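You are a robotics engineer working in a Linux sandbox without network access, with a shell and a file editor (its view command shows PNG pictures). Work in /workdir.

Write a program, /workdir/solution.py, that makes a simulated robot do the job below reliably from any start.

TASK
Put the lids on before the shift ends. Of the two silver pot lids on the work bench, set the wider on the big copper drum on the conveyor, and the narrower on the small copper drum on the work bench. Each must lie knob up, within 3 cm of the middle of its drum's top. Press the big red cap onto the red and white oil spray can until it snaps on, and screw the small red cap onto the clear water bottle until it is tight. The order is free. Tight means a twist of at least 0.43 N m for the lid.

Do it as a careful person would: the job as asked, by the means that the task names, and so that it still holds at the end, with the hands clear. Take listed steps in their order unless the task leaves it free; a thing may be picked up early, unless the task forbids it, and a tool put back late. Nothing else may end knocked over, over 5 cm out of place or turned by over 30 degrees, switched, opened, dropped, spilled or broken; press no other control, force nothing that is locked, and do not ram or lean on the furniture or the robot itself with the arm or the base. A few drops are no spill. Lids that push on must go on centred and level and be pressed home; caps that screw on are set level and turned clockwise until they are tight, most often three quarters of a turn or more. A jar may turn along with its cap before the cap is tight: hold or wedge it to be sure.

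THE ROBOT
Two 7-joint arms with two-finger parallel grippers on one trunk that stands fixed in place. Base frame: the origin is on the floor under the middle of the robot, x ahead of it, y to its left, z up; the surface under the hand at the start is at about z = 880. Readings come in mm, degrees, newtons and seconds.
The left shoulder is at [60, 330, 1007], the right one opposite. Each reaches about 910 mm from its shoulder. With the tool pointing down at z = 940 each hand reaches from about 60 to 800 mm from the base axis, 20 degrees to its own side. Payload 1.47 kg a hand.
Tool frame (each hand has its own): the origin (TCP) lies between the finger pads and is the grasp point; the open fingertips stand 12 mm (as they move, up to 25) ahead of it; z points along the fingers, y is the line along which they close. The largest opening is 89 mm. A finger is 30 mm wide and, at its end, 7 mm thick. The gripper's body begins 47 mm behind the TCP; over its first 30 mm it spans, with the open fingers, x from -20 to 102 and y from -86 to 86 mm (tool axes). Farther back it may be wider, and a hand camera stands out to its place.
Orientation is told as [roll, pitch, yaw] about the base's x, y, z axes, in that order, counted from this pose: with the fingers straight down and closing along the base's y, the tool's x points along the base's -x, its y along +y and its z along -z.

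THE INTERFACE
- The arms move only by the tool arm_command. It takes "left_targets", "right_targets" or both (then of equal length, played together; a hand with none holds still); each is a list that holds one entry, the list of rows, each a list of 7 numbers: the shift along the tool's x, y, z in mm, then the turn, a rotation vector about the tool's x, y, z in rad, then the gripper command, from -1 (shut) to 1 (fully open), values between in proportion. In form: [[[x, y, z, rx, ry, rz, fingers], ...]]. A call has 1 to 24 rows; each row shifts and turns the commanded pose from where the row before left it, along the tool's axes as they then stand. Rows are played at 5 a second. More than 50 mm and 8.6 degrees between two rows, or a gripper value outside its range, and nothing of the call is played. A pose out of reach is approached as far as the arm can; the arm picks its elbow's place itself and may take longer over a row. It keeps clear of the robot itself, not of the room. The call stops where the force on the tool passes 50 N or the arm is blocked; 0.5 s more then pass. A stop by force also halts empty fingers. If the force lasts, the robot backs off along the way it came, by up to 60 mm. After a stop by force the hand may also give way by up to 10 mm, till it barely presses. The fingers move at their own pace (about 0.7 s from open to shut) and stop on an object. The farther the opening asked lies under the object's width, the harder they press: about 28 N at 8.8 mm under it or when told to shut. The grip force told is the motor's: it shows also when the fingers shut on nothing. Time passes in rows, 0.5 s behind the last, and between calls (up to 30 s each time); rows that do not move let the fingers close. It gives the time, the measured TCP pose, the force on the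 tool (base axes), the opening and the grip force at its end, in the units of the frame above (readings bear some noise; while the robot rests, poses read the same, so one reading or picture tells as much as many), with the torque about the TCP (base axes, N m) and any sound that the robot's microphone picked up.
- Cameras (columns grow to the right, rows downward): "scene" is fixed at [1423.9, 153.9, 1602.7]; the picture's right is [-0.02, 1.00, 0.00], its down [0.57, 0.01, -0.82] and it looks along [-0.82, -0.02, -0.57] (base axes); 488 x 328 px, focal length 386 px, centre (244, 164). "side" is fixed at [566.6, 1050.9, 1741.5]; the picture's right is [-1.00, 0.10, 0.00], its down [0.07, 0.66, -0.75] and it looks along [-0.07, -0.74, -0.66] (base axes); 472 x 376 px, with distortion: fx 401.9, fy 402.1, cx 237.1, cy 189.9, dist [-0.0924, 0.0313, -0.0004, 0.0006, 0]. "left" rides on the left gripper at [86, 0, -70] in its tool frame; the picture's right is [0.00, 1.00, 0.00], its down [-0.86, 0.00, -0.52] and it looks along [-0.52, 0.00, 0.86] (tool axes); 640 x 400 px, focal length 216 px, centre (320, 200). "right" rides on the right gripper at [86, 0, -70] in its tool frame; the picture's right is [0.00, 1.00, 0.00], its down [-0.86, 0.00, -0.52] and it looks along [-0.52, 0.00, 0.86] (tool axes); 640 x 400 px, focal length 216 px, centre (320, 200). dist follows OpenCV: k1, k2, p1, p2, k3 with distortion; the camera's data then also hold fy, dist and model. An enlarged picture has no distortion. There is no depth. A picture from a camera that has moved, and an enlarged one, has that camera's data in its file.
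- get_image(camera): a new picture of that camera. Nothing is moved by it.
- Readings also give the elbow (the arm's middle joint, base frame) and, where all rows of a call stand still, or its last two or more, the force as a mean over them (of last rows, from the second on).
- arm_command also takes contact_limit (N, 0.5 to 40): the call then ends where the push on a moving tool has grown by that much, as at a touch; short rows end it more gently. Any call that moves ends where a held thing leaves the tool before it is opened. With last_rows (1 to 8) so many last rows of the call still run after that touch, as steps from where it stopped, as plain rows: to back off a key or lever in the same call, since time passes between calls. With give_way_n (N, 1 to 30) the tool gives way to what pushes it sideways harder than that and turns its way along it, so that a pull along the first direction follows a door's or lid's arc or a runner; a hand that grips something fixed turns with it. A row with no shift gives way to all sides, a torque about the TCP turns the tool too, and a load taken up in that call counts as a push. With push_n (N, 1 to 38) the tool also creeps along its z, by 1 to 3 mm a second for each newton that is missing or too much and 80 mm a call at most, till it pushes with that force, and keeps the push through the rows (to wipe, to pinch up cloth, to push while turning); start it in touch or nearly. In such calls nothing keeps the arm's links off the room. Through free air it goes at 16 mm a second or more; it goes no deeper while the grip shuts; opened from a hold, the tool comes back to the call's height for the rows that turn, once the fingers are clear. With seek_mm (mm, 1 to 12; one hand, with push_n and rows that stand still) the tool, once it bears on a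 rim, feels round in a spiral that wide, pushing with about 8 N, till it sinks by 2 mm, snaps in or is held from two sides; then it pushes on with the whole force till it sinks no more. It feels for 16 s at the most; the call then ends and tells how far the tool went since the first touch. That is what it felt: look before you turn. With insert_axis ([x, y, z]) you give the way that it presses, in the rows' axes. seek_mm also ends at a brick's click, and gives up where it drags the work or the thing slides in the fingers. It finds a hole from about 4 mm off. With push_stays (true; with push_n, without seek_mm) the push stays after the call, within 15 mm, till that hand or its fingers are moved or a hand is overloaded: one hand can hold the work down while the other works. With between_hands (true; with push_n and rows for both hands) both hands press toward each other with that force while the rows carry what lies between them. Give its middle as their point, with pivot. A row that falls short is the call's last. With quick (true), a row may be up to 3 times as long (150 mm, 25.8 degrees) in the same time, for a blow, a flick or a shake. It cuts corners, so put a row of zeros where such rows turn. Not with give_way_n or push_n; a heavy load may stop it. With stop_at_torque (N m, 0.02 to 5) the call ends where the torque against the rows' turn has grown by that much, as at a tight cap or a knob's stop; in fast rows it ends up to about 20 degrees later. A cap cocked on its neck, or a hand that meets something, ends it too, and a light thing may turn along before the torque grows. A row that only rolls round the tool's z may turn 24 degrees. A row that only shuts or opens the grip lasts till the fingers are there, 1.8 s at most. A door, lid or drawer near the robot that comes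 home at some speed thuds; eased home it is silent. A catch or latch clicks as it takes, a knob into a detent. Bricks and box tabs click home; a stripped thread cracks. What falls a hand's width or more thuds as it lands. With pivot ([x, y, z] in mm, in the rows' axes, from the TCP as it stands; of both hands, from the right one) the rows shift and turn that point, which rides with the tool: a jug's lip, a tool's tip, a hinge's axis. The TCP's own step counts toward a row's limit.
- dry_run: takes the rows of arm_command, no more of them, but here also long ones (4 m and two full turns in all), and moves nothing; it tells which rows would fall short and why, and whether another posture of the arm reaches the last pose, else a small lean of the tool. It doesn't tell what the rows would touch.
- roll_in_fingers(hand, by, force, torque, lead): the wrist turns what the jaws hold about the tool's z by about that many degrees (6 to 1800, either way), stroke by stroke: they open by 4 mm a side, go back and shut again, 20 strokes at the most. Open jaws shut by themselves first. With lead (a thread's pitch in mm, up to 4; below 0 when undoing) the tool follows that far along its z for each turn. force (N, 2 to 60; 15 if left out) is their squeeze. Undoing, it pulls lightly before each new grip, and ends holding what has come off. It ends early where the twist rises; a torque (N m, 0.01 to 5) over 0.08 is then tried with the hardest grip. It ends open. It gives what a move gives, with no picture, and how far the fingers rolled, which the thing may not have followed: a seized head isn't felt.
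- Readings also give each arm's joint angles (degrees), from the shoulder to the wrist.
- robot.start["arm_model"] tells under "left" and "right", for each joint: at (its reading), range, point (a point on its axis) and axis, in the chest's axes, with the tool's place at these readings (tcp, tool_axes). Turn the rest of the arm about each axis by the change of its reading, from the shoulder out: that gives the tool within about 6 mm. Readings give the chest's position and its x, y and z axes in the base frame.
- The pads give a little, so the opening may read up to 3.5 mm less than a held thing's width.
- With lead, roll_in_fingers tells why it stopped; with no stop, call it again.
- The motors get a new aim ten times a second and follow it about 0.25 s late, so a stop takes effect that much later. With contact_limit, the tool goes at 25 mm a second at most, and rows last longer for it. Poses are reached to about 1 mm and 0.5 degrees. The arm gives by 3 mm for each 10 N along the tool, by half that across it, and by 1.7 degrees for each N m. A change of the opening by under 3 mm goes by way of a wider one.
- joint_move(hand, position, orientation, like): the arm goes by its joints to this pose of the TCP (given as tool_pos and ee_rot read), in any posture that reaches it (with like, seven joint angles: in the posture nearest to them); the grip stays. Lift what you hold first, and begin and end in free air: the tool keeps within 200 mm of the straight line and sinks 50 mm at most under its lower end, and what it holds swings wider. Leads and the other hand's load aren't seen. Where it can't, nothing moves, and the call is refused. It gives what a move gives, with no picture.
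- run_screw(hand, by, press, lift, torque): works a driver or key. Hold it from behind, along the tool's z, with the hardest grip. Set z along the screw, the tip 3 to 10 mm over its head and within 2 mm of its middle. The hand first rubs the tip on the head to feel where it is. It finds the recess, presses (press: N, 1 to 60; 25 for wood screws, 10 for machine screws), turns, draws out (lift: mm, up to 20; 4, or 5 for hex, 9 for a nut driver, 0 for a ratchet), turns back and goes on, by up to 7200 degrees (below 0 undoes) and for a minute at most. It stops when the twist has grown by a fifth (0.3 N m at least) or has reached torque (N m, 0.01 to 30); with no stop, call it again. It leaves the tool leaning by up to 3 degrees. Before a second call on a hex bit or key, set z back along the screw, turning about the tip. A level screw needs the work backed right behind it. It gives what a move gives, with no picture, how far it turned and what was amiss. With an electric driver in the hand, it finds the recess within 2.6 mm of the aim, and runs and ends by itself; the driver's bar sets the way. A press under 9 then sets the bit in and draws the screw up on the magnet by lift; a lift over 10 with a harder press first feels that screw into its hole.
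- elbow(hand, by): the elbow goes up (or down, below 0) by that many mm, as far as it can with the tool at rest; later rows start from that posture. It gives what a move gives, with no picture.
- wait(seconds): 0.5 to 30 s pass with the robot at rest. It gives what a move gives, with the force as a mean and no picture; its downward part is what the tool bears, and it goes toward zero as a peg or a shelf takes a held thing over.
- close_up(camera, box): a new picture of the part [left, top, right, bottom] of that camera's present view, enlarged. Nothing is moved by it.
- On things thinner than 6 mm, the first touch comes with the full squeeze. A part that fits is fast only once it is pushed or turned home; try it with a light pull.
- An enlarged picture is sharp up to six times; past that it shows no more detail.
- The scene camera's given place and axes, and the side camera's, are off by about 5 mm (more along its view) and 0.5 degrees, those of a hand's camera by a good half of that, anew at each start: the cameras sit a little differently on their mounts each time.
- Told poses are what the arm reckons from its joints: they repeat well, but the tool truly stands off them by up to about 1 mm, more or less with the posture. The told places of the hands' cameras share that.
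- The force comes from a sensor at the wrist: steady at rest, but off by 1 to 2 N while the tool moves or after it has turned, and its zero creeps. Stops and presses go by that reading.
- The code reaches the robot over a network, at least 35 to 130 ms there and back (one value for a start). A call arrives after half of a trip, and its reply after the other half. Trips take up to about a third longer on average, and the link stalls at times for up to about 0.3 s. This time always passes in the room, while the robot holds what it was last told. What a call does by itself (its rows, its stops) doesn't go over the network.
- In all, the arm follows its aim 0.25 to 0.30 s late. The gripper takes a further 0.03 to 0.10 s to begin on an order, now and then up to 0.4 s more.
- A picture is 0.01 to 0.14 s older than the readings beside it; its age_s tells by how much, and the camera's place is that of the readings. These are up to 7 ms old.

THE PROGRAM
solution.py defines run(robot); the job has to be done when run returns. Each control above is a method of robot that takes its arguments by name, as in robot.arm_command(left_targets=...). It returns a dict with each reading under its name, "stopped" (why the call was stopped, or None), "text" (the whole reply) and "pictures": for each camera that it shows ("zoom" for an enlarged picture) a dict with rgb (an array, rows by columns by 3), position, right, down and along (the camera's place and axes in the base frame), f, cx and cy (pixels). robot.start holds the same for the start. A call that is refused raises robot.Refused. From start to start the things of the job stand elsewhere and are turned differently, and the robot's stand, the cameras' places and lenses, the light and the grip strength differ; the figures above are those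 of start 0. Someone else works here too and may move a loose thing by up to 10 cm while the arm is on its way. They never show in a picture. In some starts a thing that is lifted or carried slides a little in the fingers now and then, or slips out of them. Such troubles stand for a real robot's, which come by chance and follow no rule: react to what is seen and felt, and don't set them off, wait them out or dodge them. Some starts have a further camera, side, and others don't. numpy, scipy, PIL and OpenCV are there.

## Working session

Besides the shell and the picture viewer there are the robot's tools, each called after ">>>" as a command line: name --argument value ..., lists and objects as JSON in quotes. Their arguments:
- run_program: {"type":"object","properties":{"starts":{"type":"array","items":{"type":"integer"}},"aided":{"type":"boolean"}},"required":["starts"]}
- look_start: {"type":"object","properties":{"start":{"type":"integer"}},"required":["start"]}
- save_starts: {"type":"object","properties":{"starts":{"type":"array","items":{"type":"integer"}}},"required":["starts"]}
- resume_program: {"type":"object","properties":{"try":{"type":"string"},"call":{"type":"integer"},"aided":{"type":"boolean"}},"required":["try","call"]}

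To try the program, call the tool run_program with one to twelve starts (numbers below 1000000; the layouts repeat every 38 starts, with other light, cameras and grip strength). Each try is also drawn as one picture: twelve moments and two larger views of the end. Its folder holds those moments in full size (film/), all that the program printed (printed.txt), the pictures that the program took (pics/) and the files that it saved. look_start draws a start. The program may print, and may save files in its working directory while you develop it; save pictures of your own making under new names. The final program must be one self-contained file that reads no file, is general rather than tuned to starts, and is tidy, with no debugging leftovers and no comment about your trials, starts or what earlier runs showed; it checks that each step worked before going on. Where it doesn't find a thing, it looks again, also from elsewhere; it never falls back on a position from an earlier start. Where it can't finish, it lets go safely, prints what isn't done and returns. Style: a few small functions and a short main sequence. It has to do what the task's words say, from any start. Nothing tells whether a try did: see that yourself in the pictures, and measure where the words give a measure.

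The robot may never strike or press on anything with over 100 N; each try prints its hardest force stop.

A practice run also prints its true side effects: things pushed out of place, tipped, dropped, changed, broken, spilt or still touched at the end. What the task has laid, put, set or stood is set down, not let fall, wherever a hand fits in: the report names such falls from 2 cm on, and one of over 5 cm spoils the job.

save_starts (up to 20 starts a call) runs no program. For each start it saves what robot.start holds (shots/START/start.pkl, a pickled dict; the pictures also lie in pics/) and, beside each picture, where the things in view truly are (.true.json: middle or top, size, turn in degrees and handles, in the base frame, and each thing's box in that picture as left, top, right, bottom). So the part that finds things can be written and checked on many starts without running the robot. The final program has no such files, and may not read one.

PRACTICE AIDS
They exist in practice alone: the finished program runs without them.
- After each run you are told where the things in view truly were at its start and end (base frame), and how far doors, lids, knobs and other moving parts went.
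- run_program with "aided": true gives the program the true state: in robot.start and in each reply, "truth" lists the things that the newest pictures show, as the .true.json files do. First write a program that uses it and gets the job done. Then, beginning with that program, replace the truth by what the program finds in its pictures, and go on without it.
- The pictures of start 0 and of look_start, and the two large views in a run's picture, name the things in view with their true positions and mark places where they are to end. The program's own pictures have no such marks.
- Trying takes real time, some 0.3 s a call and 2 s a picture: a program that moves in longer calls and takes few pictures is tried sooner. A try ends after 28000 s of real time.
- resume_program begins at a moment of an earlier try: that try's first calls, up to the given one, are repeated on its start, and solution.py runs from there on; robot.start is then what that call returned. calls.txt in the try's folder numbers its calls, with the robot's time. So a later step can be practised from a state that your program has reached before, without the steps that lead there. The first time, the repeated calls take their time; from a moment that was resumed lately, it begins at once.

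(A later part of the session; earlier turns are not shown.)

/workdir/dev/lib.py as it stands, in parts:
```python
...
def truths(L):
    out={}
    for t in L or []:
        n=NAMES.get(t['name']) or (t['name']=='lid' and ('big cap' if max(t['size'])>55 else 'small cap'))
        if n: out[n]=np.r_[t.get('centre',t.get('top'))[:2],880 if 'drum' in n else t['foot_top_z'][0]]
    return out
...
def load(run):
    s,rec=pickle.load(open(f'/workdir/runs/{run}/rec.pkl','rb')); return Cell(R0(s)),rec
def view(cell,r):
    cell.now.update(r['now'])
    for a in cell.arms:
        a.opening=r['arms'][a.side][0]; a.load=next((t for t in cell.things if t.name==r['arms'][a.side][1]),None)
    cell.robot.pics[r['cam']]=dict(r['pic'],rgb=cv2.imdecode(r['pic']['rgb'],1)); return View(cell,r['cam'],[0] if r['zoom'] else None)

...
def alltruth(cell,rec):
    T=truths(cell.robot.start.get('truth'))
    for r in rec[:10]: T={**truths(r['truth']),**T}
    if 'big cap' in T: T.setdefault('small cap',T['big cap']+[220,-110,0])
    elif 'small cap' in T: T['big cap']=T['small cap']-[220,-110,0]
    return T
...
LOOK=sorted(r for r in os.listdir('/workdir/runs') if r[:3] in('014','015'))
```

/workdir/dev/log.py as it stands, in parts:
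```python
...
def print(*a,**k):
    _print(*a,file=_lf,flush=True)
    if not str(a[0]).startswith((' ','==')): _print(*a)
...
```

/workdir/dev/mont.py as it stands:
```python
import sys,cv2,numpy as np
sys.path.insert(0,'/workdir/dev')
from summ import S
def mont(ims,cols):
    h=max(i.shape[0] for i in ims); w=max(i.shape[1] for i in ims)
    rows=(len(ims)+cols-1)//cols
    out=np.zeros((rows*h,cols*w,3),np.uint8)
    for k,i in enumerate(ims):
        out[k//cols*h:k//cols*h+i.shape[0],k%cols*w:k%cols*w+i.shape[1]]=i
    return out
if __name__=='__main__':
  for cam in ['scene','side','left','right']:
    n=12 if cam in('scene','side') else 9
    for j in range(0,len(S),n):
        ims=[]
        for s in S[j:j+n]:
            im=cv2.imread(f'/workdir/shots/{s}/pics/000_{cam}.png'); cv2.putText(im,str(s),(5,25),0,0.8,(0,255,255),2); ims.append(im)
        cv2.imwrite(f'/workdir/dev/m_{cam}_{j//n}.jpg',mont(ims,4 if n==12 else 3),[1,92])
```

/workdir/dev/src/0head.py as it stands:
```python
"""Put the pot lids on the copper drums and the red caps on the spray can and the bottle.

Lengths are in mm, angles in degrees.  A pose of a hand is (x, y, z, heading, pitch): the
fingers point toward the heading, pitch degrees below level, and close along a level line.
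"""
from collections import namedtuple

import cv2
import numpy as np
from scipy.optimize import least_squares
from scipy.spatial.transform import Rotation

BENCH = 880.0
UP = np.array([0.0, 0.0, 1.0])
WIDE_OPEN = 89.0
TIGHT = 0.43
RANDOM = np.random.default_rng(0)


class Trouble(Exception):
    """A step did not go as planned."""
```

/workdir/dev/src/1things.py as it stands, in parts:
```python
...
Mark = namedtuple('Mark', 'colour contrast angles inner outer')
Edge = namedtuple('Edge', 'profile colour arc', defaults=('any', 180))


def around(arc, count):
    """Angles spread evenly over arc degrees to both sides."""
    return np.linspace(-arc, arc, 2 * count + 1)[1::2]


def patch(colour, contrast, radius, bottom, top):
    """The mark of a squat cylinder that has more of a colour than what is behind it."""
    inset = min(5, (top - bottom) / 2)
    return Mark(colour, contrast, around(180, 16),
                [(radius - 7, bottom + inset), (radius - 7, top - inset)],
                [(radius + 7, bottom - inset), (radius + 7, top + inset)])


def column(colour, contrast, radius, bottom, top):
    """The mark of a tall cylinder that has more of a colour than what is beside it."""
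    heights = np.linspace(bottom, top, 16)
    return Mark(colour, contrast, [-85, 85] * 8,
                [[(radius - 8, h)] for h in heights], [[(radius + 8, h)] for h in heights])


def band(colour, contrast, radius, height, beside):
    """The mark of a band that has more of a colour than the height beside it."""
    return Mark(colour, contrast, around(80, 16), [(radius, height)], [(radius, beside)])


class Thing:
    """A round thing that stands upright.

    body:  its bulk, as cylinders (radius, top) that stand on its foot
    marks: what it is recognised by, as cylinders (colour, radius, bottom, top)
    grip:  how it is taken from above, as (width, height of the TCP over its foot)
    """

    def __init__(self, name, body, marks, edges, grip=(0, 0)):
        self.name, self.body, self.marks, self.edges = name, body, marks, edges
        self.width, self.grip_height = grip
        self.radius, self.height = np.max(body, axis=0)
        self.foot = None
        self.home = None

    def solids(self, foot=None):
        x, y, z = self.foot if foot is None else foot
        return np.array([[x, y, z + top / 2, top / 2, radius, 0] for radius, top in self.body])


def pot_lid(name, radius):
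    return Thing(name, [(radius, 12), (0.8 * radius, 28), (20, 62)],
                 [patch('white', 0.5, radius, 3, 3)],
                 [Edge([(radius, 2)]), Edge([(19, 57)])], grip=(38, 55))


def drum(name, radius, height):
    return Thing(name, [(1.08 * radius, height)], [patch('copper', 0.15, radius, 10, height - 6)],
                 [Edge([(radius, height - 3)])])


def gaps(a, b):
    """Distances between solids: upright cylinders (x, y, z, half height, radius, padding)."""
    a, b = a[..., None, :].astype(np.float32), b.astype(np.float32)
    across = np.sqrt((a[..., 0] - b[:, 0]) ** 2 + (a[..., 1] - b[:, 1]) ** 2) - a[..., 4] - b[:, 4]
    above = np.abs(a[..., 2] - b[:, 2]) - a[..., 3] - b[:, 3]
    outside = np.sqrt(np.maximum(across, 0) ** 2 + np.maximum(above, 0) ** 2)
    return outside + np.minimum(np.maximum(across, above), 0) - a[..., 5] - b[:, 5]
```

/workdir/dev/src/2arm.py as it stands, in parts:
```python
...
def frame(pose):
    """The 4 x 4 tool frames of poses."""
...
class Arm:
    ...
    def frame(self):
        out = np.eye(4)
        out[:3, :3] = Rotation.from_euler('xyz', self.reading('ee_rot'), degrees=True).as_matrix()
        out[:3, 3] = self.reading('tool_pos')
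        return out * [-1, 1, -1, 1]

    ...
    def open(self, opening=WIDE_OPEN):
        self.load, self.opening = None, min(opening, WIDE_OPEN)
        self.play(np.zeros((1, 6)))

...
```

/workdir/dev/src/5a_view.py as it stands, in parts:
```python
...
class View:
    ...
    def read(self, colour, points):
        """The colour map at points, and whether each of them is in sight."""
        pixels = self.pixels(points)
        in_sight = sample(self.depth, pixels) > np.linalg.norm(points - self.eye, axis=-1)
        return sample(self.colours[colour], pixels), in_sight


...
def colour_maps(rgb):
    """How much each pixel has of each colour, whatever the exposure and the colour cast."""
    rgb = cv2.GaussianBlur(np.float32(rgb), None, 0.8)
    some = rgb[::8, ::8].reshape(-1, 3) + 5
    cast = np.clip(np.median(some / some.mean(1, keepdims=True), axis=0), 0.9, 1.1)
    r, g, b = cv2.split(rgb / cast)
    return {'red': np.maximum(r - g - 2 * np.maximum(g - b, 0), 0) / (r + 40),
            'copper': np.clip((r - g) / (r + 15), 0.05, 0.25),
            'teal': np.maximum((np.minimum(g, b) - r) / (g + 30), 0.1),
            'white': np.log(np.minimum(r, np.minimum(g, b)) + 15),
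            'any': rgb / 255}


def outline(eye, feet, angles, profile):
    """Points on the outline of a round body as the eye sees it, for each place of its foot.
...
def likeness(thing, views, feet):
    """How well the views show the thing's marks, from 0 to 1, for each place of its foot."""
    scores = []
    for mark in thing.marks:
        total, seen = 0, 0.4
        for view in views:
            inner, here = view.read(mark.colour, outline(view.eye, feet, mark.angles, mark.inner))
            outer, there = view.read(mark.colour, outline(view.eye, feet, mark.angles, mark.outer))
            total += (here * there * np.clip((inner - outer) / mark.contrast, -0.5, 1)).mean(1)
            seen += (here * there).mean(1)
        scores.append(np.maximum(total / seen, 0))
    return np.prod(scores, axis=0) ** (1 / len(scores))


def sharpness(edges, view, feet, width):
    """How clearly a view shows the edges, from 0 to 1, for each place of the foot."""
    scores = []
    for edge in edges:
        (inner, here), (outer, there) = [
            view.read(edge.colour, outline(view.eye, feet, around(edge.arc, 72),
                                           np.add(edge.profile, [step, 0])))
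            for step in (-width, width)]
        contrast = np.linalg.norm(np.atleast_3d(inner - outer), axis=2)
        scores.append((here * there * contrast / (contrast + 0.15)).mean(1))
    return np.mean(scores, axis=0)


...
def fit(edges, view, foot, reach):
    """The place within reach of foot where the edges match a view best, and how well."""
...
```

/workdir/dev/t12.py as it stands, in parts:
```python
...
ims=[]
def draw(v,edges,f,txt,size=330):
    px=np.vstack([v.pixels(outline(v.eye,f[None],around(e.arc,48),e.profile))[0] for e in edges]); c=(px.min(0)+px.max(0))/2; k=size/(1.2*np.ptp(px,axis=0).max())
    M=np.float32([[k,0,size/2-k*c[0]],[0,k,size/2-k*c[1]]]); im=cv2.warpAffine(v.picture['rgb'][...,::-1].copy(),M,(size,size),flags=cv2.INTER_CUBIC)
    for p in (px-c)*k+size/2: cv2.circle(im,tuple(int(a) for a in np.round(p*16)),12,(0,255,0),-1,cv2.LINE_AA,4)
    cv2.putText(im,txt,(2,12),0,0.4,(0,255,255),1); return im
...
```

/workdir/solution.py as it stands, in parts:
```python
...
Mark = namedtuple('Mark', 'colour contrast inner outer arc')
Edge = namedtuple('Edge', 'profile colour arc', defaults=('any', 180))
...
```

View /workdir/dev/v.jpg

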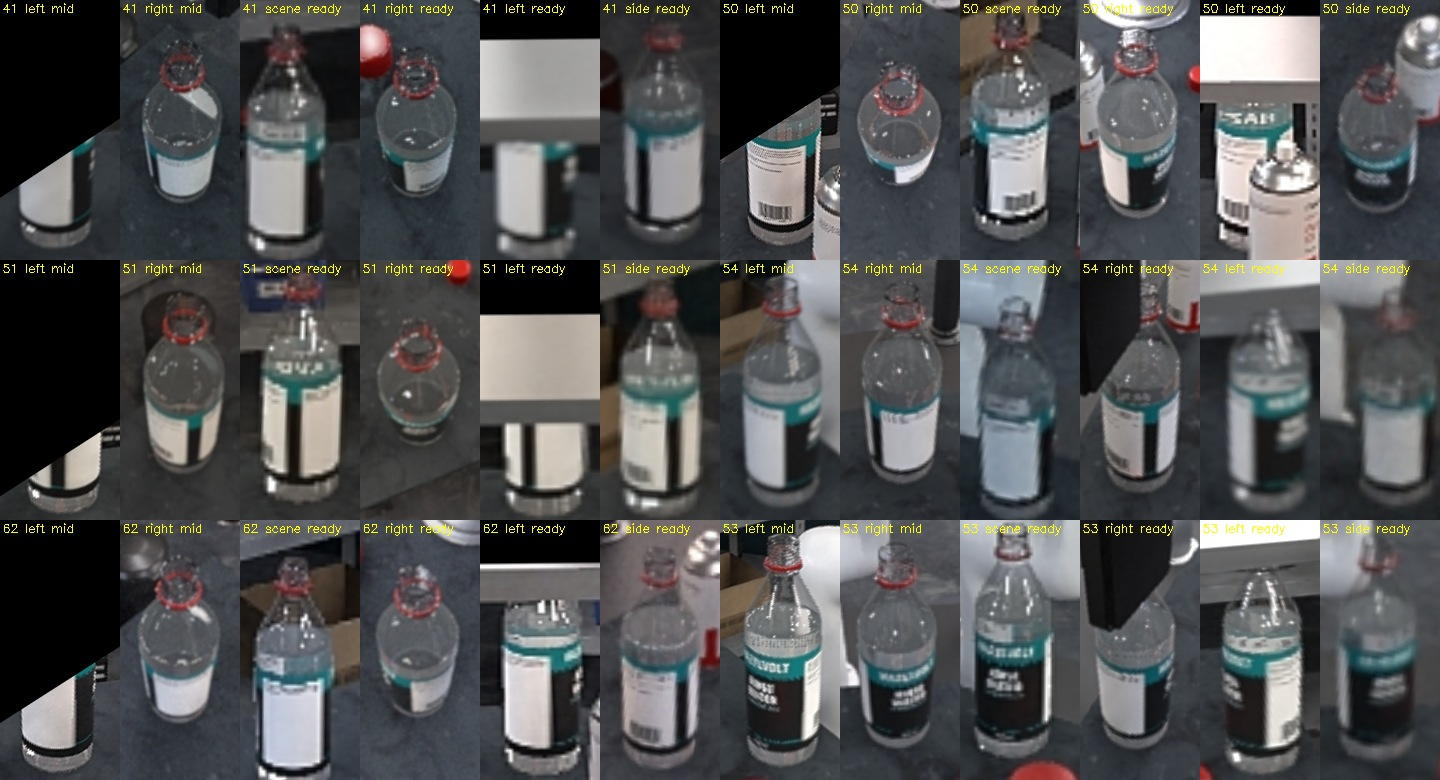

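```bash
cd /workdir/dev; export OMP_NUM_THREADS=1; cat > t13.py <<'E'
from lib import *
from multiprocessing import Pool
cv2.setNumThreads(1)
x,y=np.meshgrid(np.arange(130,800,10.),np.arange(-700,900,10.)); G=np.float32(np.c_[x.ravel(),y.ravel(),0*x.ravel()+880])
def ring(c,k,r,h,r2): return Mark(c,k,around(180,16),[(r,h)],[(r2,h-10),(r2,h+10)])
M={'teal':band('teal',.1,38,133,155),'teal05':band('teal',.05,38,133,155),'red':band('red',.07,15,223,200),'ring':ring('red',.05,15,223,32),'ring3':ring('red',.03,15,223,32),'base':band('white',.4,38,7,22),'base2':band('white',.4,37,8,-12),'col':column('white',.3,38,30,170),'tcol':column('teal',.08,38,120,135),'tealb':band('teal',.08,38,133,70),
 'dteal':band('dteal',.1,38,133,165),'dring':ring('dred',.08,15,223,40),'dred':band('dred',.08,15,223,190)}
def one(run):
    cell,rec=load(run); T=alltruth(cell,rec); vs=[view(cell,r) for r in rec]; out={}
    for v in vs:
        for c in('red','teal'): v.colours['d'+c]=cv2.dilate(v.colours[c],np.ones((3,3)))
    for k,m in M.items():
        o=[]
        for v in vs:
            i,a=v.read(m.colour,outline(v.eye,G,m.angles,m.inner)); u,b=v.read(m.colour,outline(v.eye,G,m.angles,m.outer))
            o.append([(a*b*np.clip((i-u)/m.contrast,-.5,1)).mean(1),(a*b).mean(1)])
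        out[k]=np.float16(o)
    return T,out
if __name__=='__main__':
  with Pool(2) as p: pickle.dump(p.map(one,LOOK),open('/tmp/b.pkl','wb'))
E
python3 t13.py; cat > t14.py <<'E'
from t13 import *
D=pickle.load(open('/tmp/b.pkl','rb'))
def ev(ms,prior,idx,local=False):
    r=[];tr=[];fl=[]
    for (T,o),run in zip(D,LOOK):
        if run.endswith('46'): continue
        sc=np.prod([np.maximum(np.float32(o[m][idx,0]).sum(0)/(prior+np.float32(o[m][idx,1]).sum(0)),0) for m in ms],0)**(1/len(ms)); d=np.linalg.norm(G-T['bottle'],axis=1)
        f=sc[(d>45)&((d<150)|(not local))].max(); t=sc[d<15].max(); r.append(t/f); tr.append(t); fl.append(f)
    return f"{np.sort(r)[:3]} t{min(tr):.2f} f{max(fl):.2f}"
for ms in(['teal','red'],['teal','ring'],['teal05','ring3'],['dteal','dring'],['dteal','dred'],['teal','ring','base'],['teal','ring','base2'],['teal','ring','col'],['teal','tcol','ring'],['teal','tealb','ring'],['teal','tealb','ring','base2'],['dteal','dring','base2'],['teal05','ring3','base2']):
    for prior in(.4,1): print(ms,prior,'all',ev(ms,prior,[0,1,2,4,5,6,7,8]),'5',ev(ms,prior,[4,5,6,7,8]),'loc',ev(ms,prior,[6,7,8],True))
E
python3 t14.py
```

```text
['teal', 'red'] 0.4 all [0.79 0.96 1.35] t0.22 f0.43 5 [1.05 1.17 1.35] t0.20 f0.32 loc [0.6  1.11 1.21] t0.13 f0.27
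['teal', 'red'] 1 all [0.81 1.04 1.35] t0.20 f0.37 5 [1.05 1.21 1.5 ] t0.17 f0.26 loc [0.6  1.1  1.17] t0.10 f0.22
['teal', 'ring'] 0.4 all [1.15 1.31 1.37] t0.25 f0.34 5 [1.29 1.36 1.69] t0.20 f0.27 loc [0.79 0.81 1.31] t0.14 f0.24
['teal', 'ring'] 1 all [1.21 1.31 1.49] t0.22 f0.28 5 [1.29 1.33 1.92] t0.18 f0.19 loc [0.79 0.81 1.27] t0.11 f0.20
['teal05', 'ring3'] 0.4 all [1.02 1.14 1.18] t0.30 f0.43 5 [1.22 1.27 1.41] t0.24 f0.35 loc [0.81 0.89 1.3 ] t0.18 f0.26
['teal05', 'ring3'] 1 all [1.08 1.18 1.24] t0.27 f0.36 5 [1.27 1.41 1.5 ] t0.21 f0.25 loc [0.81 0.88 1.26] t0.14 f0.21
['dteal', 'dring'] 0.4 all [1.33 1.44 1.59] t0.37 f0.37 5 [1.81 1.89 1.9 ] t0.37 f0.29 loc [0.96 1.08 1.24] t0.21 f0.31
['dteal', 'dring'] 1 all [1.32 1.44 1.74] t0.33 f0.33 5 [1.81 1.87 1.89] t0.32 f0.21 loc [0.96 1.06 1.2 ] t0.17 f0.25
['dteal', 'dred'] 0.4 all [0.89 1.11 1.55] t0.35 f0.51 5 [1.46 1.51 1.66] t0.39 f0.38 loc [0.83 1.22 1.51] t0.28 f0.34
['dteal', 'dred'] 1 all [0.92 1.21 1.56] t0.32 f0.43 5 [1.51 1.7  1.86] t0.34 f0.30 loc [0.83 1.22 1.46] t0.23 f0.28
['teal', 'ring', 'base'] 0.4 all [0.6  0.8  0.83] t0.15 f0.32 5 [0.92 1.04 1.04] t0.12 f0.32 loc [0.   1.45 1.9 ] t0.00 f0.16
['teal', 'ring', 'base'] 1 all [0.64 0.85 0.92] t0.14 f0.24 5 [0.96 1.13 1.26] t0.11 f0.24 loc [0.   1.42 1.89] t0.00 f0.13
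['teal', 'ring', 'base2'] 0.4 all [1.41 1.55 2.01] t0.29 f0.27 5 [1.63 1.74 2.37] t0.27 f0.25 loc [1.41 1.95 2.04] t0.21 f0.17
['teal', 'ring', 'base2'] 1 all [1.51 1.55 2.  ] t0.27 f0.23 5 [1.74 1.77 2.64] t0.24 f0.20 loc [1.41 1.97 2.02] t0.17 f0.15
['teal', 'ring', 'col'] 0.4 all [1.54 1.63 1.95] t0.30 f0.28 5 [1.79 2.14 2.32] t0.30 f0.22 loc [0.83 0.94 1.33] t0.12 f0.25
['teal', 'ring', 'col'] 1 all [1.53 1.64 2.1 ] t0.28 f0.26 5 [1.79 2.12 2.42] t0.26 f0.17 loc [0.83 0.92 1.32] t0.10 f0.21
['teal', 'tcol', 'ring'] 0.4 all [0.88 1.12 1.28] t0.13 f0.20 5 [0.43 1.02 1.35] t0.06 f0.17 loc [0.   0.   0.33] t0.00 f0.21
['teal', 'tcol', 'ring'] 1 all [0.88 1.11 1.29] t0.12 f0.18 5 [0.43 1.02 1.34] t0.05 f0.15 loc [0.   0.   0.33] t0.00 f0.18
['teal', 'tealb', 'ring'] 0.4 all [1.05 1.37 1.38] t0.24 f0.32 5 [1.18 1.24 1.8 ] t0.18 f0.22 loc [0.71 0.76 1.32] t0.15 f0.22
['teal', 'tealb', 'ring'] 1 all [1.08 1.38 1.48] t0.22 f0.27 5 [1.18 1.22 1.83] t0.16 f0.18 loc [0.71 0.75 1.3 ] t0.13 f0.18
['teal', 'tealb', 'ring', 'base2'] 0.4 all [1.39 1.54 1.61] t0.26 f0.27 5 [1.51 1.83 2.19] t0.24 f0.22 loc [1.13 1.48 1.79] t0.18 f0.18
['teal', 'tealb', 'ring', 'base2'] 1 all [1.49 1.55 1.65] t0.24 f0.24 5 [1.51 1.98 2.16] t0.21 f0.18 loc [1.13 1.48 1.77] t0.15 f0.15
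['dteal', 'dring', 'base2'] 0.4 all [1.5  1.65 2.06] t0.37 f0.30 5 [1.85 2.18 2.31] t0.41 f0.25 loc [1.5  1.93 1.96] t0.25 f0.22
['dteal', 'dring', 'base2'] 1 all [1.6  1.65 2.05] t0.34 f0.28 5 [2.01 2.18 2.9 ] t0.36 f0.20 loc [1.5  1.9  1.95] t0.20 f0.18
['teal05', 'ring3', 'base2'] 0.4 all [1.18 1.44 1.76] t0.32 f0.33 5 [1.43 1.72 1.96] t0.31 f0.29 loc [1.43 1.75 1.98] t0.23 f0.19
['teal05', 'ring3', 'base2'] 1 all [1.25 1.45 1.91] t0.29 f0.29 5 [1.55 1.72 2.25] t0.27 f0.24 loc [1.43 1.77 1.96] t0.19 f0.16
```

```bash
cd /workdir/dev; export OMP_NUM_THREADS=1; sed -i "s/^for ms in(.*/for ms in(['dteal','dring','base2'],['dteal','dring','base2','col'],['dteal','dring','col'],['dteal','ring','base2','col'],['dteal','ring','base2']):/" t14.py; python3 t14.py
```

```text
['dteal', 'dring', 'base2'] 0.4 all [1.5  1.65 2.06] t0.37 f0.30 5 [1.85 2.18 2.31] t0.41 f0.25 loc [1.5  1.93 1.96] t0.25 f0.22
['dteal', 'dring', 'base2'] 1 all [1.6  1.65 2.05] t0.34 f0.28 5 [2.01 2.18 2.9 ] t0.36 f0.20 loc [1.5  1.9  1.95] t0.20 f0.18
['dteal', 'dring', 'base2', 'col'] 0.4 all [1.83 1.9  2.1 ] t0.41 f0.30 5 [2.01 2.44 2.86] t0.42 f0.24 loc [1.33 1.49 2.09] t0.21 f0.23
['dteal', 'dring', 'base2', 'col'] 1 all [1.84 2.03 2.09] t0.37 f0.28 5 [2.18 2.45 3.05] t0.37 f0.20 loc [1.31 1.49 2.07] t0.17 f0.19
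['dteal', 'dring', 'col'] 0.4 all [1.58 1.74 1.86] t0.40 f0.34 5 [2.12 2.21 2.24] t0.40 f0.26 loc [0.83 1.15 1.41] t0.17 f0.31
['dteal', 'dring', 'col'] 1 all [1.57 1.74 1.85] t0.36 f0.31 5 [2.11 2.25 2.27] t0.35 f0.20 loc [0.81 1.15 1.39] t0.14 f0.26
['dteal', 'ring', 'base2', 'col'] 0.4 all [1.8  1.91 2.04] t0.39 f0.29 5 [2.02 2.62 2.87] t0.40 f0.23 loc [1.37 1.63 2.02] t0.19 f0.22
['dteal', 'ring', 'base2', 'col'] 1 all [1.92 1.92 2.03] t0.36 f0.26 5 [2.19 2.63 2.94] t0.35 f0.19 loc [1.34 1.63 1.99] t0.16 f0.19
['dteal', 'ring', 'base2'] 0.4 all [1.41 1.74 1.98] t0.35 f0.30 5 [1.67 2.4  2.4 ] t0.37 f0.26 loc [1.65 1.91 1.95] t0.24 f0.21
['dteal', 'ring', 'base2'] 1 all [1.5  1.75 1.97] t0.32 f0.26 5 [1.8  2.4  2.91] t0.33 f0.21 loc [1.65 1.89 1.92] t0.20 f0.18
```

```bash
cd /workdir/dev; export OMP_NUM_THREADS=1; python3 - <<'E'
s=open('t13.py').read()
a=s.index("M={"); b=s.index("def one")
s=s[:a]+"""M={'col':column('white',.4,33,30,125),'col6':column('white',.7,33,30,125),'red':band('red',.2,32,12,-12),'red2':band('red',.2,32,12,50),'top':patch('white',.4,33,133,133),'top2':Mark('white',.5,180+around(100,16),[(20,137)],[(42,135),(20,170)]),'wr':band('white',.4,33,60,12)}
"""+s[b:]
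open('t13.py','w').write(s)
s=open('t14.py').read().replace("T['bottle'],axis=1)","T['spray can'],axis=1)\n        for n,q in(('bottle',57),('wide lid',96),('narrow lid',82),('small drum',110)): sc[np.linalg.norm(G-T[n],axis=1)<q]=0").replace("        if run.endswith('46'): continue\n","")
import re
s=re.sub(r"for ms in\(.*","for ms in(['col','red'],['col6','red'],['col','red','top'],['col','red','top2'],['col6','red','top2'],['col','red','top2','red2'],['col','red','top2','wr'],['col','red2','top2']):",s)
open('t14.py','w').write(s)
E
python3 t13.py; python3 t14.py
```

```text
['col', 'red'] 0.4 all [1.29 1.42 1.45] t0.37 f0.35 5 [1.26 1.48 1.58] t0.44 f0.35 loc [1.13 1.2  1.91] t0.35 f0.37
['col', 'red'] 1 all [1.33 1.45 1.53] t0.35 f0.31 5 [1.34 1.58 1.65] t0.40 f0.32 loc [1.13 1.16 1.91] t0.29 f0.32
['col6', 'red'] 0.4 all [1.31 1.43 1.64] t0.36 f0.34 5 [1.2  1.37 1.65] t0.40 f0.33 loc [1.28 1.29 2.06] t0.29 f0.34
['col6', 'red'] 1 all [1.35 1.54 1.64] t0.33 f0.29 5 [1.27 1.53 1.77] t0.36 f0.28 loc [1.25 1.28 2.02] t0.25 f0.29
['col', 'red', 'top'] 0.4 all [1.56 1.56 1.58] t0.40 f0.34 5 [1.53 1.78 1.78] t0.45 f0.32 loc [1.49 2.08 2.14] t0.32 f0.27
['col', 'red', 'top'] 1 all [1.6  1.69 1.69] t0.37 f0.30 5 [1.71 1.92 2.  ] t0.39 f0.25 loc [1.49 2.08 2.12] t0.27 f0.23
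['col', 'red', 'top2'] 0.4 all [1.51 1.66 1.79] t0.42 f0.38 5 [1.59 1.82 1.96] t0.47 f0.38 loc [1.84 2.11 2.36] t0.33 f0.26
['col', 'red', 'top2'] 1 all [1.57 1.73 1.89] t0.38 f0.34 5 [1.77 1.98 2.2 ] t0.41 f0.29 loc [1.84 2.   2.31] t0.28 f0.22
['col6', 'red', 'top2'] 0.4 all [1.63 1.75 1.8 ] t0.39 f0.35 5 [1.61 1.85 1.9 ] t0.44 f0.34 loc [1.8  2.11 2.55] t0.28 f0.26
['col6', 'red', 'top2'] 1 all [1.69 1.82 1.89] t0.36 f0.31 5 [1.79 1.98 2.06] t0.39 f0.27 loc [1.8  1.99 2.49] t0.24 f0.22
['col', 'red', 'top2', 'red2'] 0.4 all [1.72 1.79 1.95] t0.45 f0.29 5 [1.63 1.9  1.97] t0.50 f0.32 loc [2.21 2.65 2.67] t0.38 f0.24
['col', 'red', 'top2', 'red2'] 1 all [1.8  1.85 2.16] t0.42 f0.26 5 [1.83 2.04 2.12] t0.45 f0.25 loc [2.21 2.58 2.65] t0.32 f0.21
['col', 'red', 'top2', 'wr'] 0.4 all [1.51 1.77 1.88] t0.48 f0.38 5 [1.55 1.66 1.8 ] t0.53 f0.42 loc [1.74 1.91 2.3 ] t0.39 f0.32
['col', 'red', 'top2', 'wr'] 1 all [1.56 1.95 1.95] t0.45 f0.34 5 [1.74 1.78 2.04] t0.47 f0.33 loc [1.74 1.78 2.24] t0.33 f0.27
['col', 'red2', 'top2'] 0.4 all [1.28 1.59 1.66] t0.54 f0.46 5 [1.83 1.91 1.98] t0.55 f0.34 loc [1.75 2.07 2.09] t0.44 f0.38
['col', 'red2', 'top2'] 1 all [1.52 1.77 1.79] t0.50 f0.41 5 [2.05 2.08 2.09] t0.48 f0.27 loc [1.75 2.09 2.09] t0.36 f0.32
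```

```bash
cd /workdir/dev; export OMP_NUM_THREADS=1; python3 - <<'E'
s=open('src/5a_view.py').read()
s=s.replace("'teal': np.maximum((np.minimum(g, b) - r) / (g + 30), 0.1),","'teal': cv2.dilate(np.maximum((np.minimum(g, b) - r) / (g + 30), 0.1), None),")
s=s.replace("contrast = np.linalg.norm(np.atleast_3d(inner - outer), axis=2)","change = inner - outer\n        contrast = np.linalg.norm(change, axis=2) if edge.colour == 'any' else change.clip(0)")
s=s.replace("total, seen = 0, 0.4","total, seen = 0, 0.6")
open('src/5a_view.py','w').write(s)
E
cat > t15.py <<'E'
from t12 import *
for run in '012_start7,012_start0,012_start12'.split(','):
    cell,rec=load(run); by={t.name:t for t in cell.things}
    P={'big cap':[(33,0),(32.4,42.5),(31.4,45)],'small cap':[(17.2,0),(17.2,19.5),(16.3,21.4)]}
    for i,r in enumerate(rec):
        if not r['zoom']: continue
        kind,name=r['tag'].split(' ',1); T=truths(r['truth']); v=view(cell,r); t=by[name]
        cap={'bottle':'small cap','spray can':'big cap'}.get(name)
        if cap and cap not in r['feet']: t=by[cap]; T.setdefault(cap,T[name]+UP*(225 if name=='bottle' else 130))
        if t.name not in T or 'lid' in t.name: continue
        R=cell.arms[r['cam']=='right'].frame()[:3,:3]; o=[]
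        V=[[Edge(P[t.name],c)] for c in('any','red')] if t.name in P else [t.edges,[Edge([(33,0),(32.3,130)]),Edge([(16.8,146)]),Edge([(7.8,160)])] if 'can' in name else [Edge([(17,220)],'red'),Edge([(15.5,225)],'red')]]
        for e in V:
            f,sc=fit(e,v,T[t.name]+[3,-2,0],[18,18,12]); o+=[(f-T[t.name])@R,round(float(sc),2)]
        print(run[4:],i,r['cam'],kind,t.name,*o); ims.append(draw(v,e,f,f'{run[4:]} {i} {sc:.2f}',260))
cv2.imwrite('v.jpg',mont(ims[:24],6),[1,93])
E
python3 t15.py
```

```text
start7 19 right measure big cap [-4.46  2.63  4.97] 0.7 [-4.31  2.67  4.08] 0.71
start7 20 right held big cap [-5.88  2.34  4.96] 0.55 [-5.57  2.38  4.67] 0.49
start7 26 right measure spray can [-5.28  2.67 10.51] 0.55 [-4.68  2.62  6.81] 0.57
start7 27 right held big cap [-5.47  2.14  4.14] 0.54 [-5.4   2.22  4.06] 0.56
start7 29 right measure big cap [-4.34  1.98  4.89] 0.73 [-4.26  1.99  4.22] 0.72
start7 39 right measure small cap [-3.97  0.52  5.27] 0.62 [-3.82  0.58  3.12] 0.65
start7 40 right held small cap [-4.76  0.92  3.94] 0.59 [-3.72  1.07  2.3 ] 0.48
start7 46 right measure bottle [-1.15  0.78 -8.52] 0.4 [-0.87  0.39 -3.41] 0.3
start7 47 right held small cap [-5.11  1.25  3.49] 0.61 [-4.3   1.27  2.08] 0.41
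start7 49 right measure small cap [-3.79  1.25  2.95] 0.65 [-3.63  1.24  0.58] 0.59
start7 59 right measure big cap [-3.07  2.62  4.5 ] 0.71 [-2.99  2.55  4.05] 0.7
start7 65 right measure small cap [-3.86  3.02  2.22] 0.64 [-2.48  3.01  0.53] 0.58
start7 71 left measure small cap [1.27 1.6  2.88] 0.66 [1.42 1.56 1.85] 0.63
start7 73 left measure small cap [1.12 1.02 3.34] 0.66 [1.36 1.03 2.08] 0.63
start7 83 right measure small cap [-3.69  1.43  3.94] 0.67 [-3.48  1.35  1.34] 0.63
start7 109 right measure big cap [-2.42  2.24  4.65] 0.7 [-2.35  2.21  4.21] 0.69
start7 119 left measure small cap [1.31 0.68 3.19] 0.65 [1.54 0.63 1.86] 0.66
start0 19 left measure spray can [0.93 0.2  2.37] 0.52 [1.   0.2  0.15] 0.51
start0 25 left measure big cap [ 1.68  0.42 -0.75] 0.69 [ 1.75  0.41 -1.42] 0.71
start0 26 left held big cap [ 0.08  0.39 -2.15] 0.45 [ 0.23  0.35 -2.22] 0.5
start0 32 left measure spray can [1.   0.31 4.07] 0.52 [0.85 0.32 2.  ] 0.5
start0 33 left held big cap [ 1.04  0.58 -1.63] 0.5 [ 1.1   0.5  -1.63] 0.51
start0 35 left measure big cap [ 2.09  0.61 -0.88] 0.71 [ 2.17  0.6  -1.4 ] 0.71
start0 61 right measure bottle [ 5.66  2.09 -5.  ] 0.33 [ 10.25   2.05 -18.01] 0.25
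```

View /workdir/dev/v.jpg

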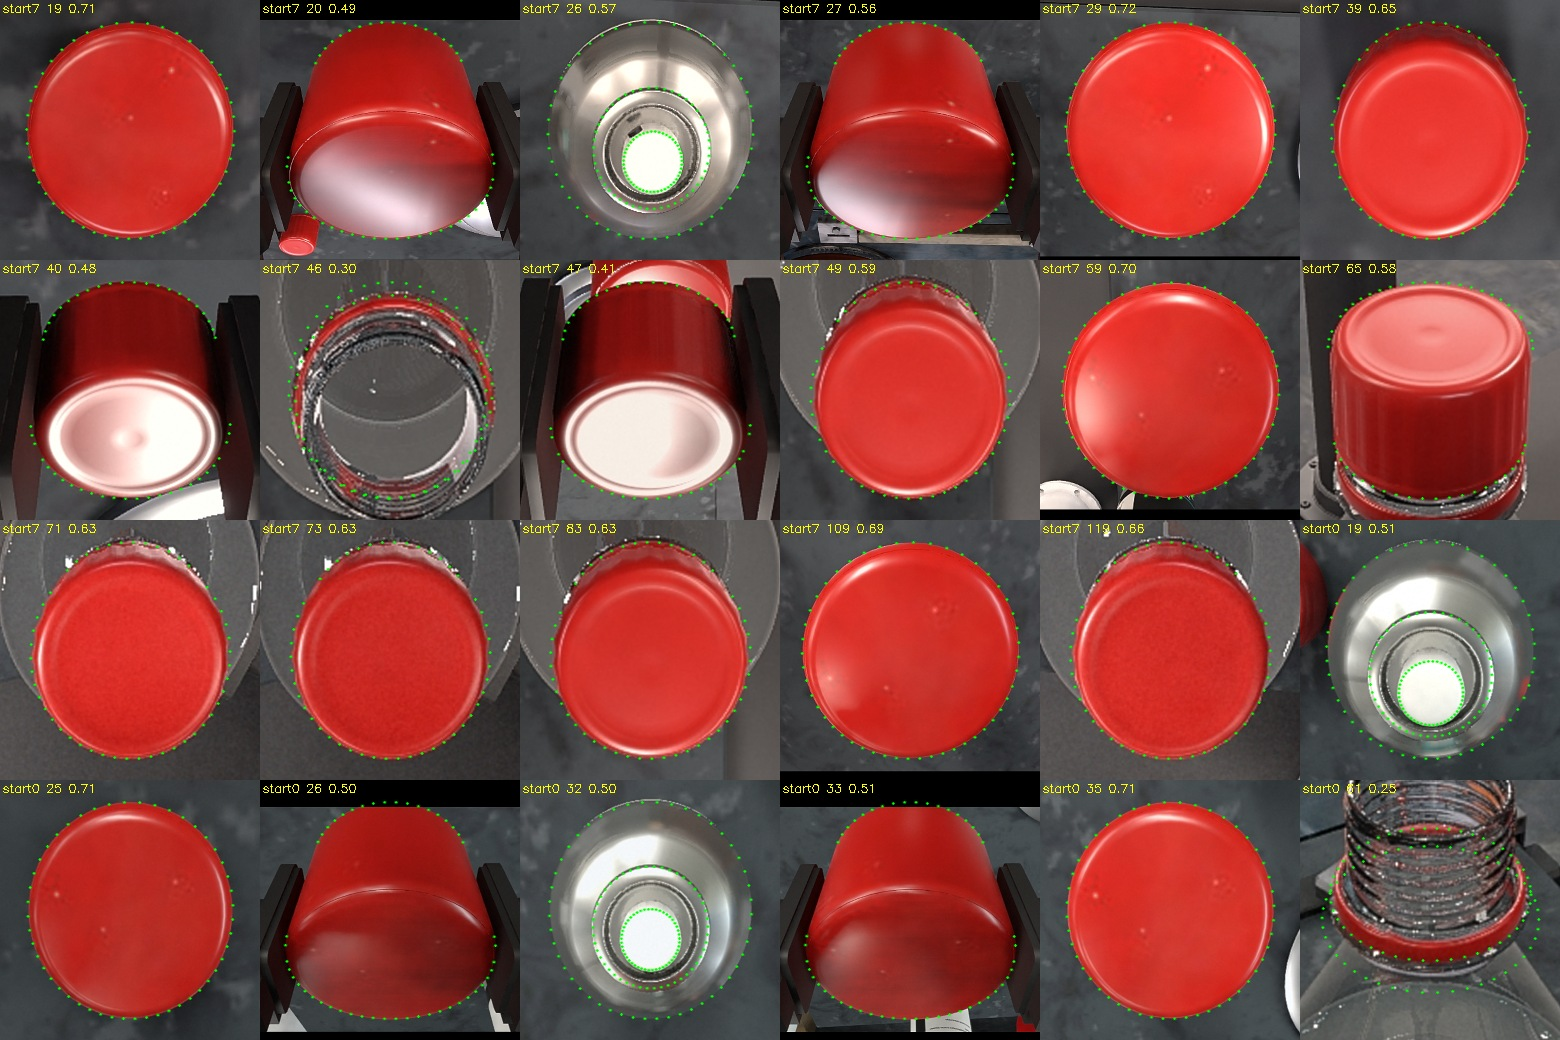

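```bash
cd /workdir/dev; export OMP_NUM_THREADS=1; sed -i "s/^for ms in(.*/for ms in(['col','red','red2'],['col','red','red2','wr'],['col6','red','red2'],['col','red','red2','top']):/" t14.py; python3 t14.py
mkdir -p old; cp -r src old/src1
python3 - <<'E'
s=open('src/0head.py').read().replace("from scipy.optimize import least_squares\n","").replace("from collections import namedtuple","from collections import Counter, namedtuple").replace("TIGHT = 0.43\n","")
open('src/0head.py','w').write(s)

s=open('src/1things.py').read()
s=s.replace("defaults=('any', 180))\n","defaults=('any', 180))\nGrip = namedtuple('Grip', 'width height pitches')\n")
a=s.index("class Thing"); b=s.index("def gaps")
s=s[:a]+'''class Thing:
    """A round thing that stands upright; heights count from its foot.

    body:  its bulk, as cylinders (radius, top)
    marks: what it is recognised by from afar
    edges: the outlines by which it is measured from close by
    grip:  how it is taken
    seat:  the height at which a cap comes to rest on it
    """

    def __init__(self, name, body, marks, edges, grip=None, seat=None):
        self.name, self.body, self.marks, self.edges = name, body, marks, edges
        self.grip, self.seat = grip, seat
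        self.radius, self.height = np.max(body, axis=0)
        self.foot, self.cap, self.closed = None, None, False

    def point(self, height):
        if self.foot is None:
            raise Trouble(f'the {self.name} is nowhere to be seen')
        return self.foot + height * UP

    def solids(self, foot=None):
        x, y, z = self.foot if foot is None else foot
        return np.array([[x, y, z + top / 2, top / 2, radius, 0] for radius, top in self.body])


def copper_drum(name, radius, height):
    return Thing(name, [(1.08 * radius, height)], [patch('copper', 0.15, radius, 10, height - 6)],
                 [Edge([(radius, height - 3)])])


def pot_lid(name, radius, pitches):
    return Thing(name, [(radius, 12), (0.8 * radius, 28), (20, 62)],
                 [patch('white', 0.5, radius, 3, 3)],
                 [Edge([(radius, 2)]), Edge([(19, 57)])], Grip(38, 55, pitches))


def red_cap(name, profile, grip_height):
    radius, height = np.max(profile, axis=0)
    return Thing(name, [(radius, height)], [patch('red', 0.4, radius, 0, height)],
                 [Edge(profile)], Grip(2 * radius, grip_height, (90, 72, 55)))


def spray_can():
    marks = [column('white', 0.5, 33, 30, 125),
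             band('red', 0.2, 32, 12, -12), band('red', 0.2, 32, 12, 50)]
    edges = [Edge([(33, 0), (32.3, 130)]), Edge([(16.8, 146)]), Edge([(7.8, 160)])]
    return Thing('spray can', [(33, 176)], marks, edges, Grip(66, 124, (90, 60, 10)), seat=131)


def water_bottle():
    marks = [Mark('red', 0.05, around(180, 16), [(15, 223)], [(32, 213), (32, 233)]),
             band('teal', 0.1, 38, 133, 165), band('white', 0.4, 37, 8, -12),
             column('white', 0.3, 38, 30, 170)]
    edges = [Edge([(17, 220)], 'red', 90), Edge([(15.5, 225)], 'red', 90)]
    return Thing('bottle', [(38, 175), (28, 205), (18, 250)], marks, edges,
                 Grip(73, 130, (6,)), seat=228)


'''+s[b:]
open('src/1things.py','w').write(s)
s=open('src/5a_view.py').read()
s=s.replace("change = inner - outer\n        contrast = np.linalg.norm(change, axis=2) if edge.colour == 'any' else change.clip(0)","contrast = np.linalg.norm(np.atleast_3d(inner - outer), axis=2)")
open('src/5a_view.py','w').write(s)
E
cat > t16.py <<'E'
from t12 import *
cell,rec=load('012_start7')
for i,t in((88,cell.big_drum),(98,cell.big_drum),(138,cell.small_drum)):
    r=rec[i]; v=view(cell,r); T=truths(r['truth']); f,sc=fit(t.edges,v,T[t.name],[25,25,12]); print(f-T[t.name],sc)
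    ims+=[draw(v,t.edges,T[t.name],'true',500),draw(v,t.edges,f,'fit',500)]
cv2.imwrite('v.jpg',mont(ims[0::2]+ims[1::2],3),[1,90])
E
python3 t16.py
```

```text
['col', 'red', 'red2'] 0.4 all [1.57 1.78 1.85] t0.40 f0.30 5 [1.46 1.59 1.81] t0.45 f0.36 loc [1.38 1.73 2.13] t0.41 f0.32
['col', 'red', 'red2'] 1 all [1.7  1.84 1.88] t0.38 f0.26 5 [1.59 1.63 1.87] t0.41 f0.29 loc [1.34 1.73 2.01] t0.33 f0.27
['col', 'red', 'red2', 'wr'] 0.4 all [1.54 1.65 1.66] t0.45 f0.34 5 [1.39 1.4  1.6 ] t0.50 f0.39 loc [1.2  1.63 1.64] t0.45 f0.38
['col', 'red', 'red2', 'wr'] 1 all [1.65 1.67 1.68] t0.42 f0.31 5 [1.39 1.55 1.58] t0.45 f0.34 loc [1.16 1.55 1.63] t0.33 f0.32
['col6', 'red', 'red2'] 0.4 all [1.58 1.84 1.88] t0.39 f0.29 5 [1.42 1.58 1.83] t0.42 f0.35 loc [1.45 1.87 2.29] t0.37 f0.29
['col6', 'red', 'red2'] 1 all [1.7  1.87 1.93] t0.37 f0.25 5 [1.57 1.64 1.94] t0.38 f0.28 loc [1.41 1.87 2.29] t0.32 f0.25
['col', 'red', 'red2', 'top'] 0.4 all [1.66 1.79 1.87] t0.41 f0.27 5 [1.54 2.   2.13] t0.45 f0.31 loc [1.84 2.31 2.56] t0.38 f0.26
['col', 'red', 'red2', 'top'] 1 all [1.8  1.83 1.94] t0.39 f0.24 5 [1.71 2.25 2.26] t0.41 f0.25 loc [1.84 2.43 2.56] t0.31 f0.22Traceback (most recent call last):
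  File "/workdir/dev/t16.py", line 2, in <module>
    cell,rec=load('012_start7')
             ~~~~^^^^^^^^^^^^^^
  File "/workdir/dev/lib.py", line 18, in load
    s,rec=pickle.load(open(f'/workdir/runs/{run}/rec.pkl','rb')); return Cell(R0(s)),rec
                                                                         ~~~~^^^^^^^
  File "/workdir/dev/src/4cell.py", line 9, in __init__
    self.big_drum, self.small_drum = drum('big drum', 120, 144), drum('small drum', 100, 120)
                                     ^^^^
NameError: name 'drum' is not defined
```

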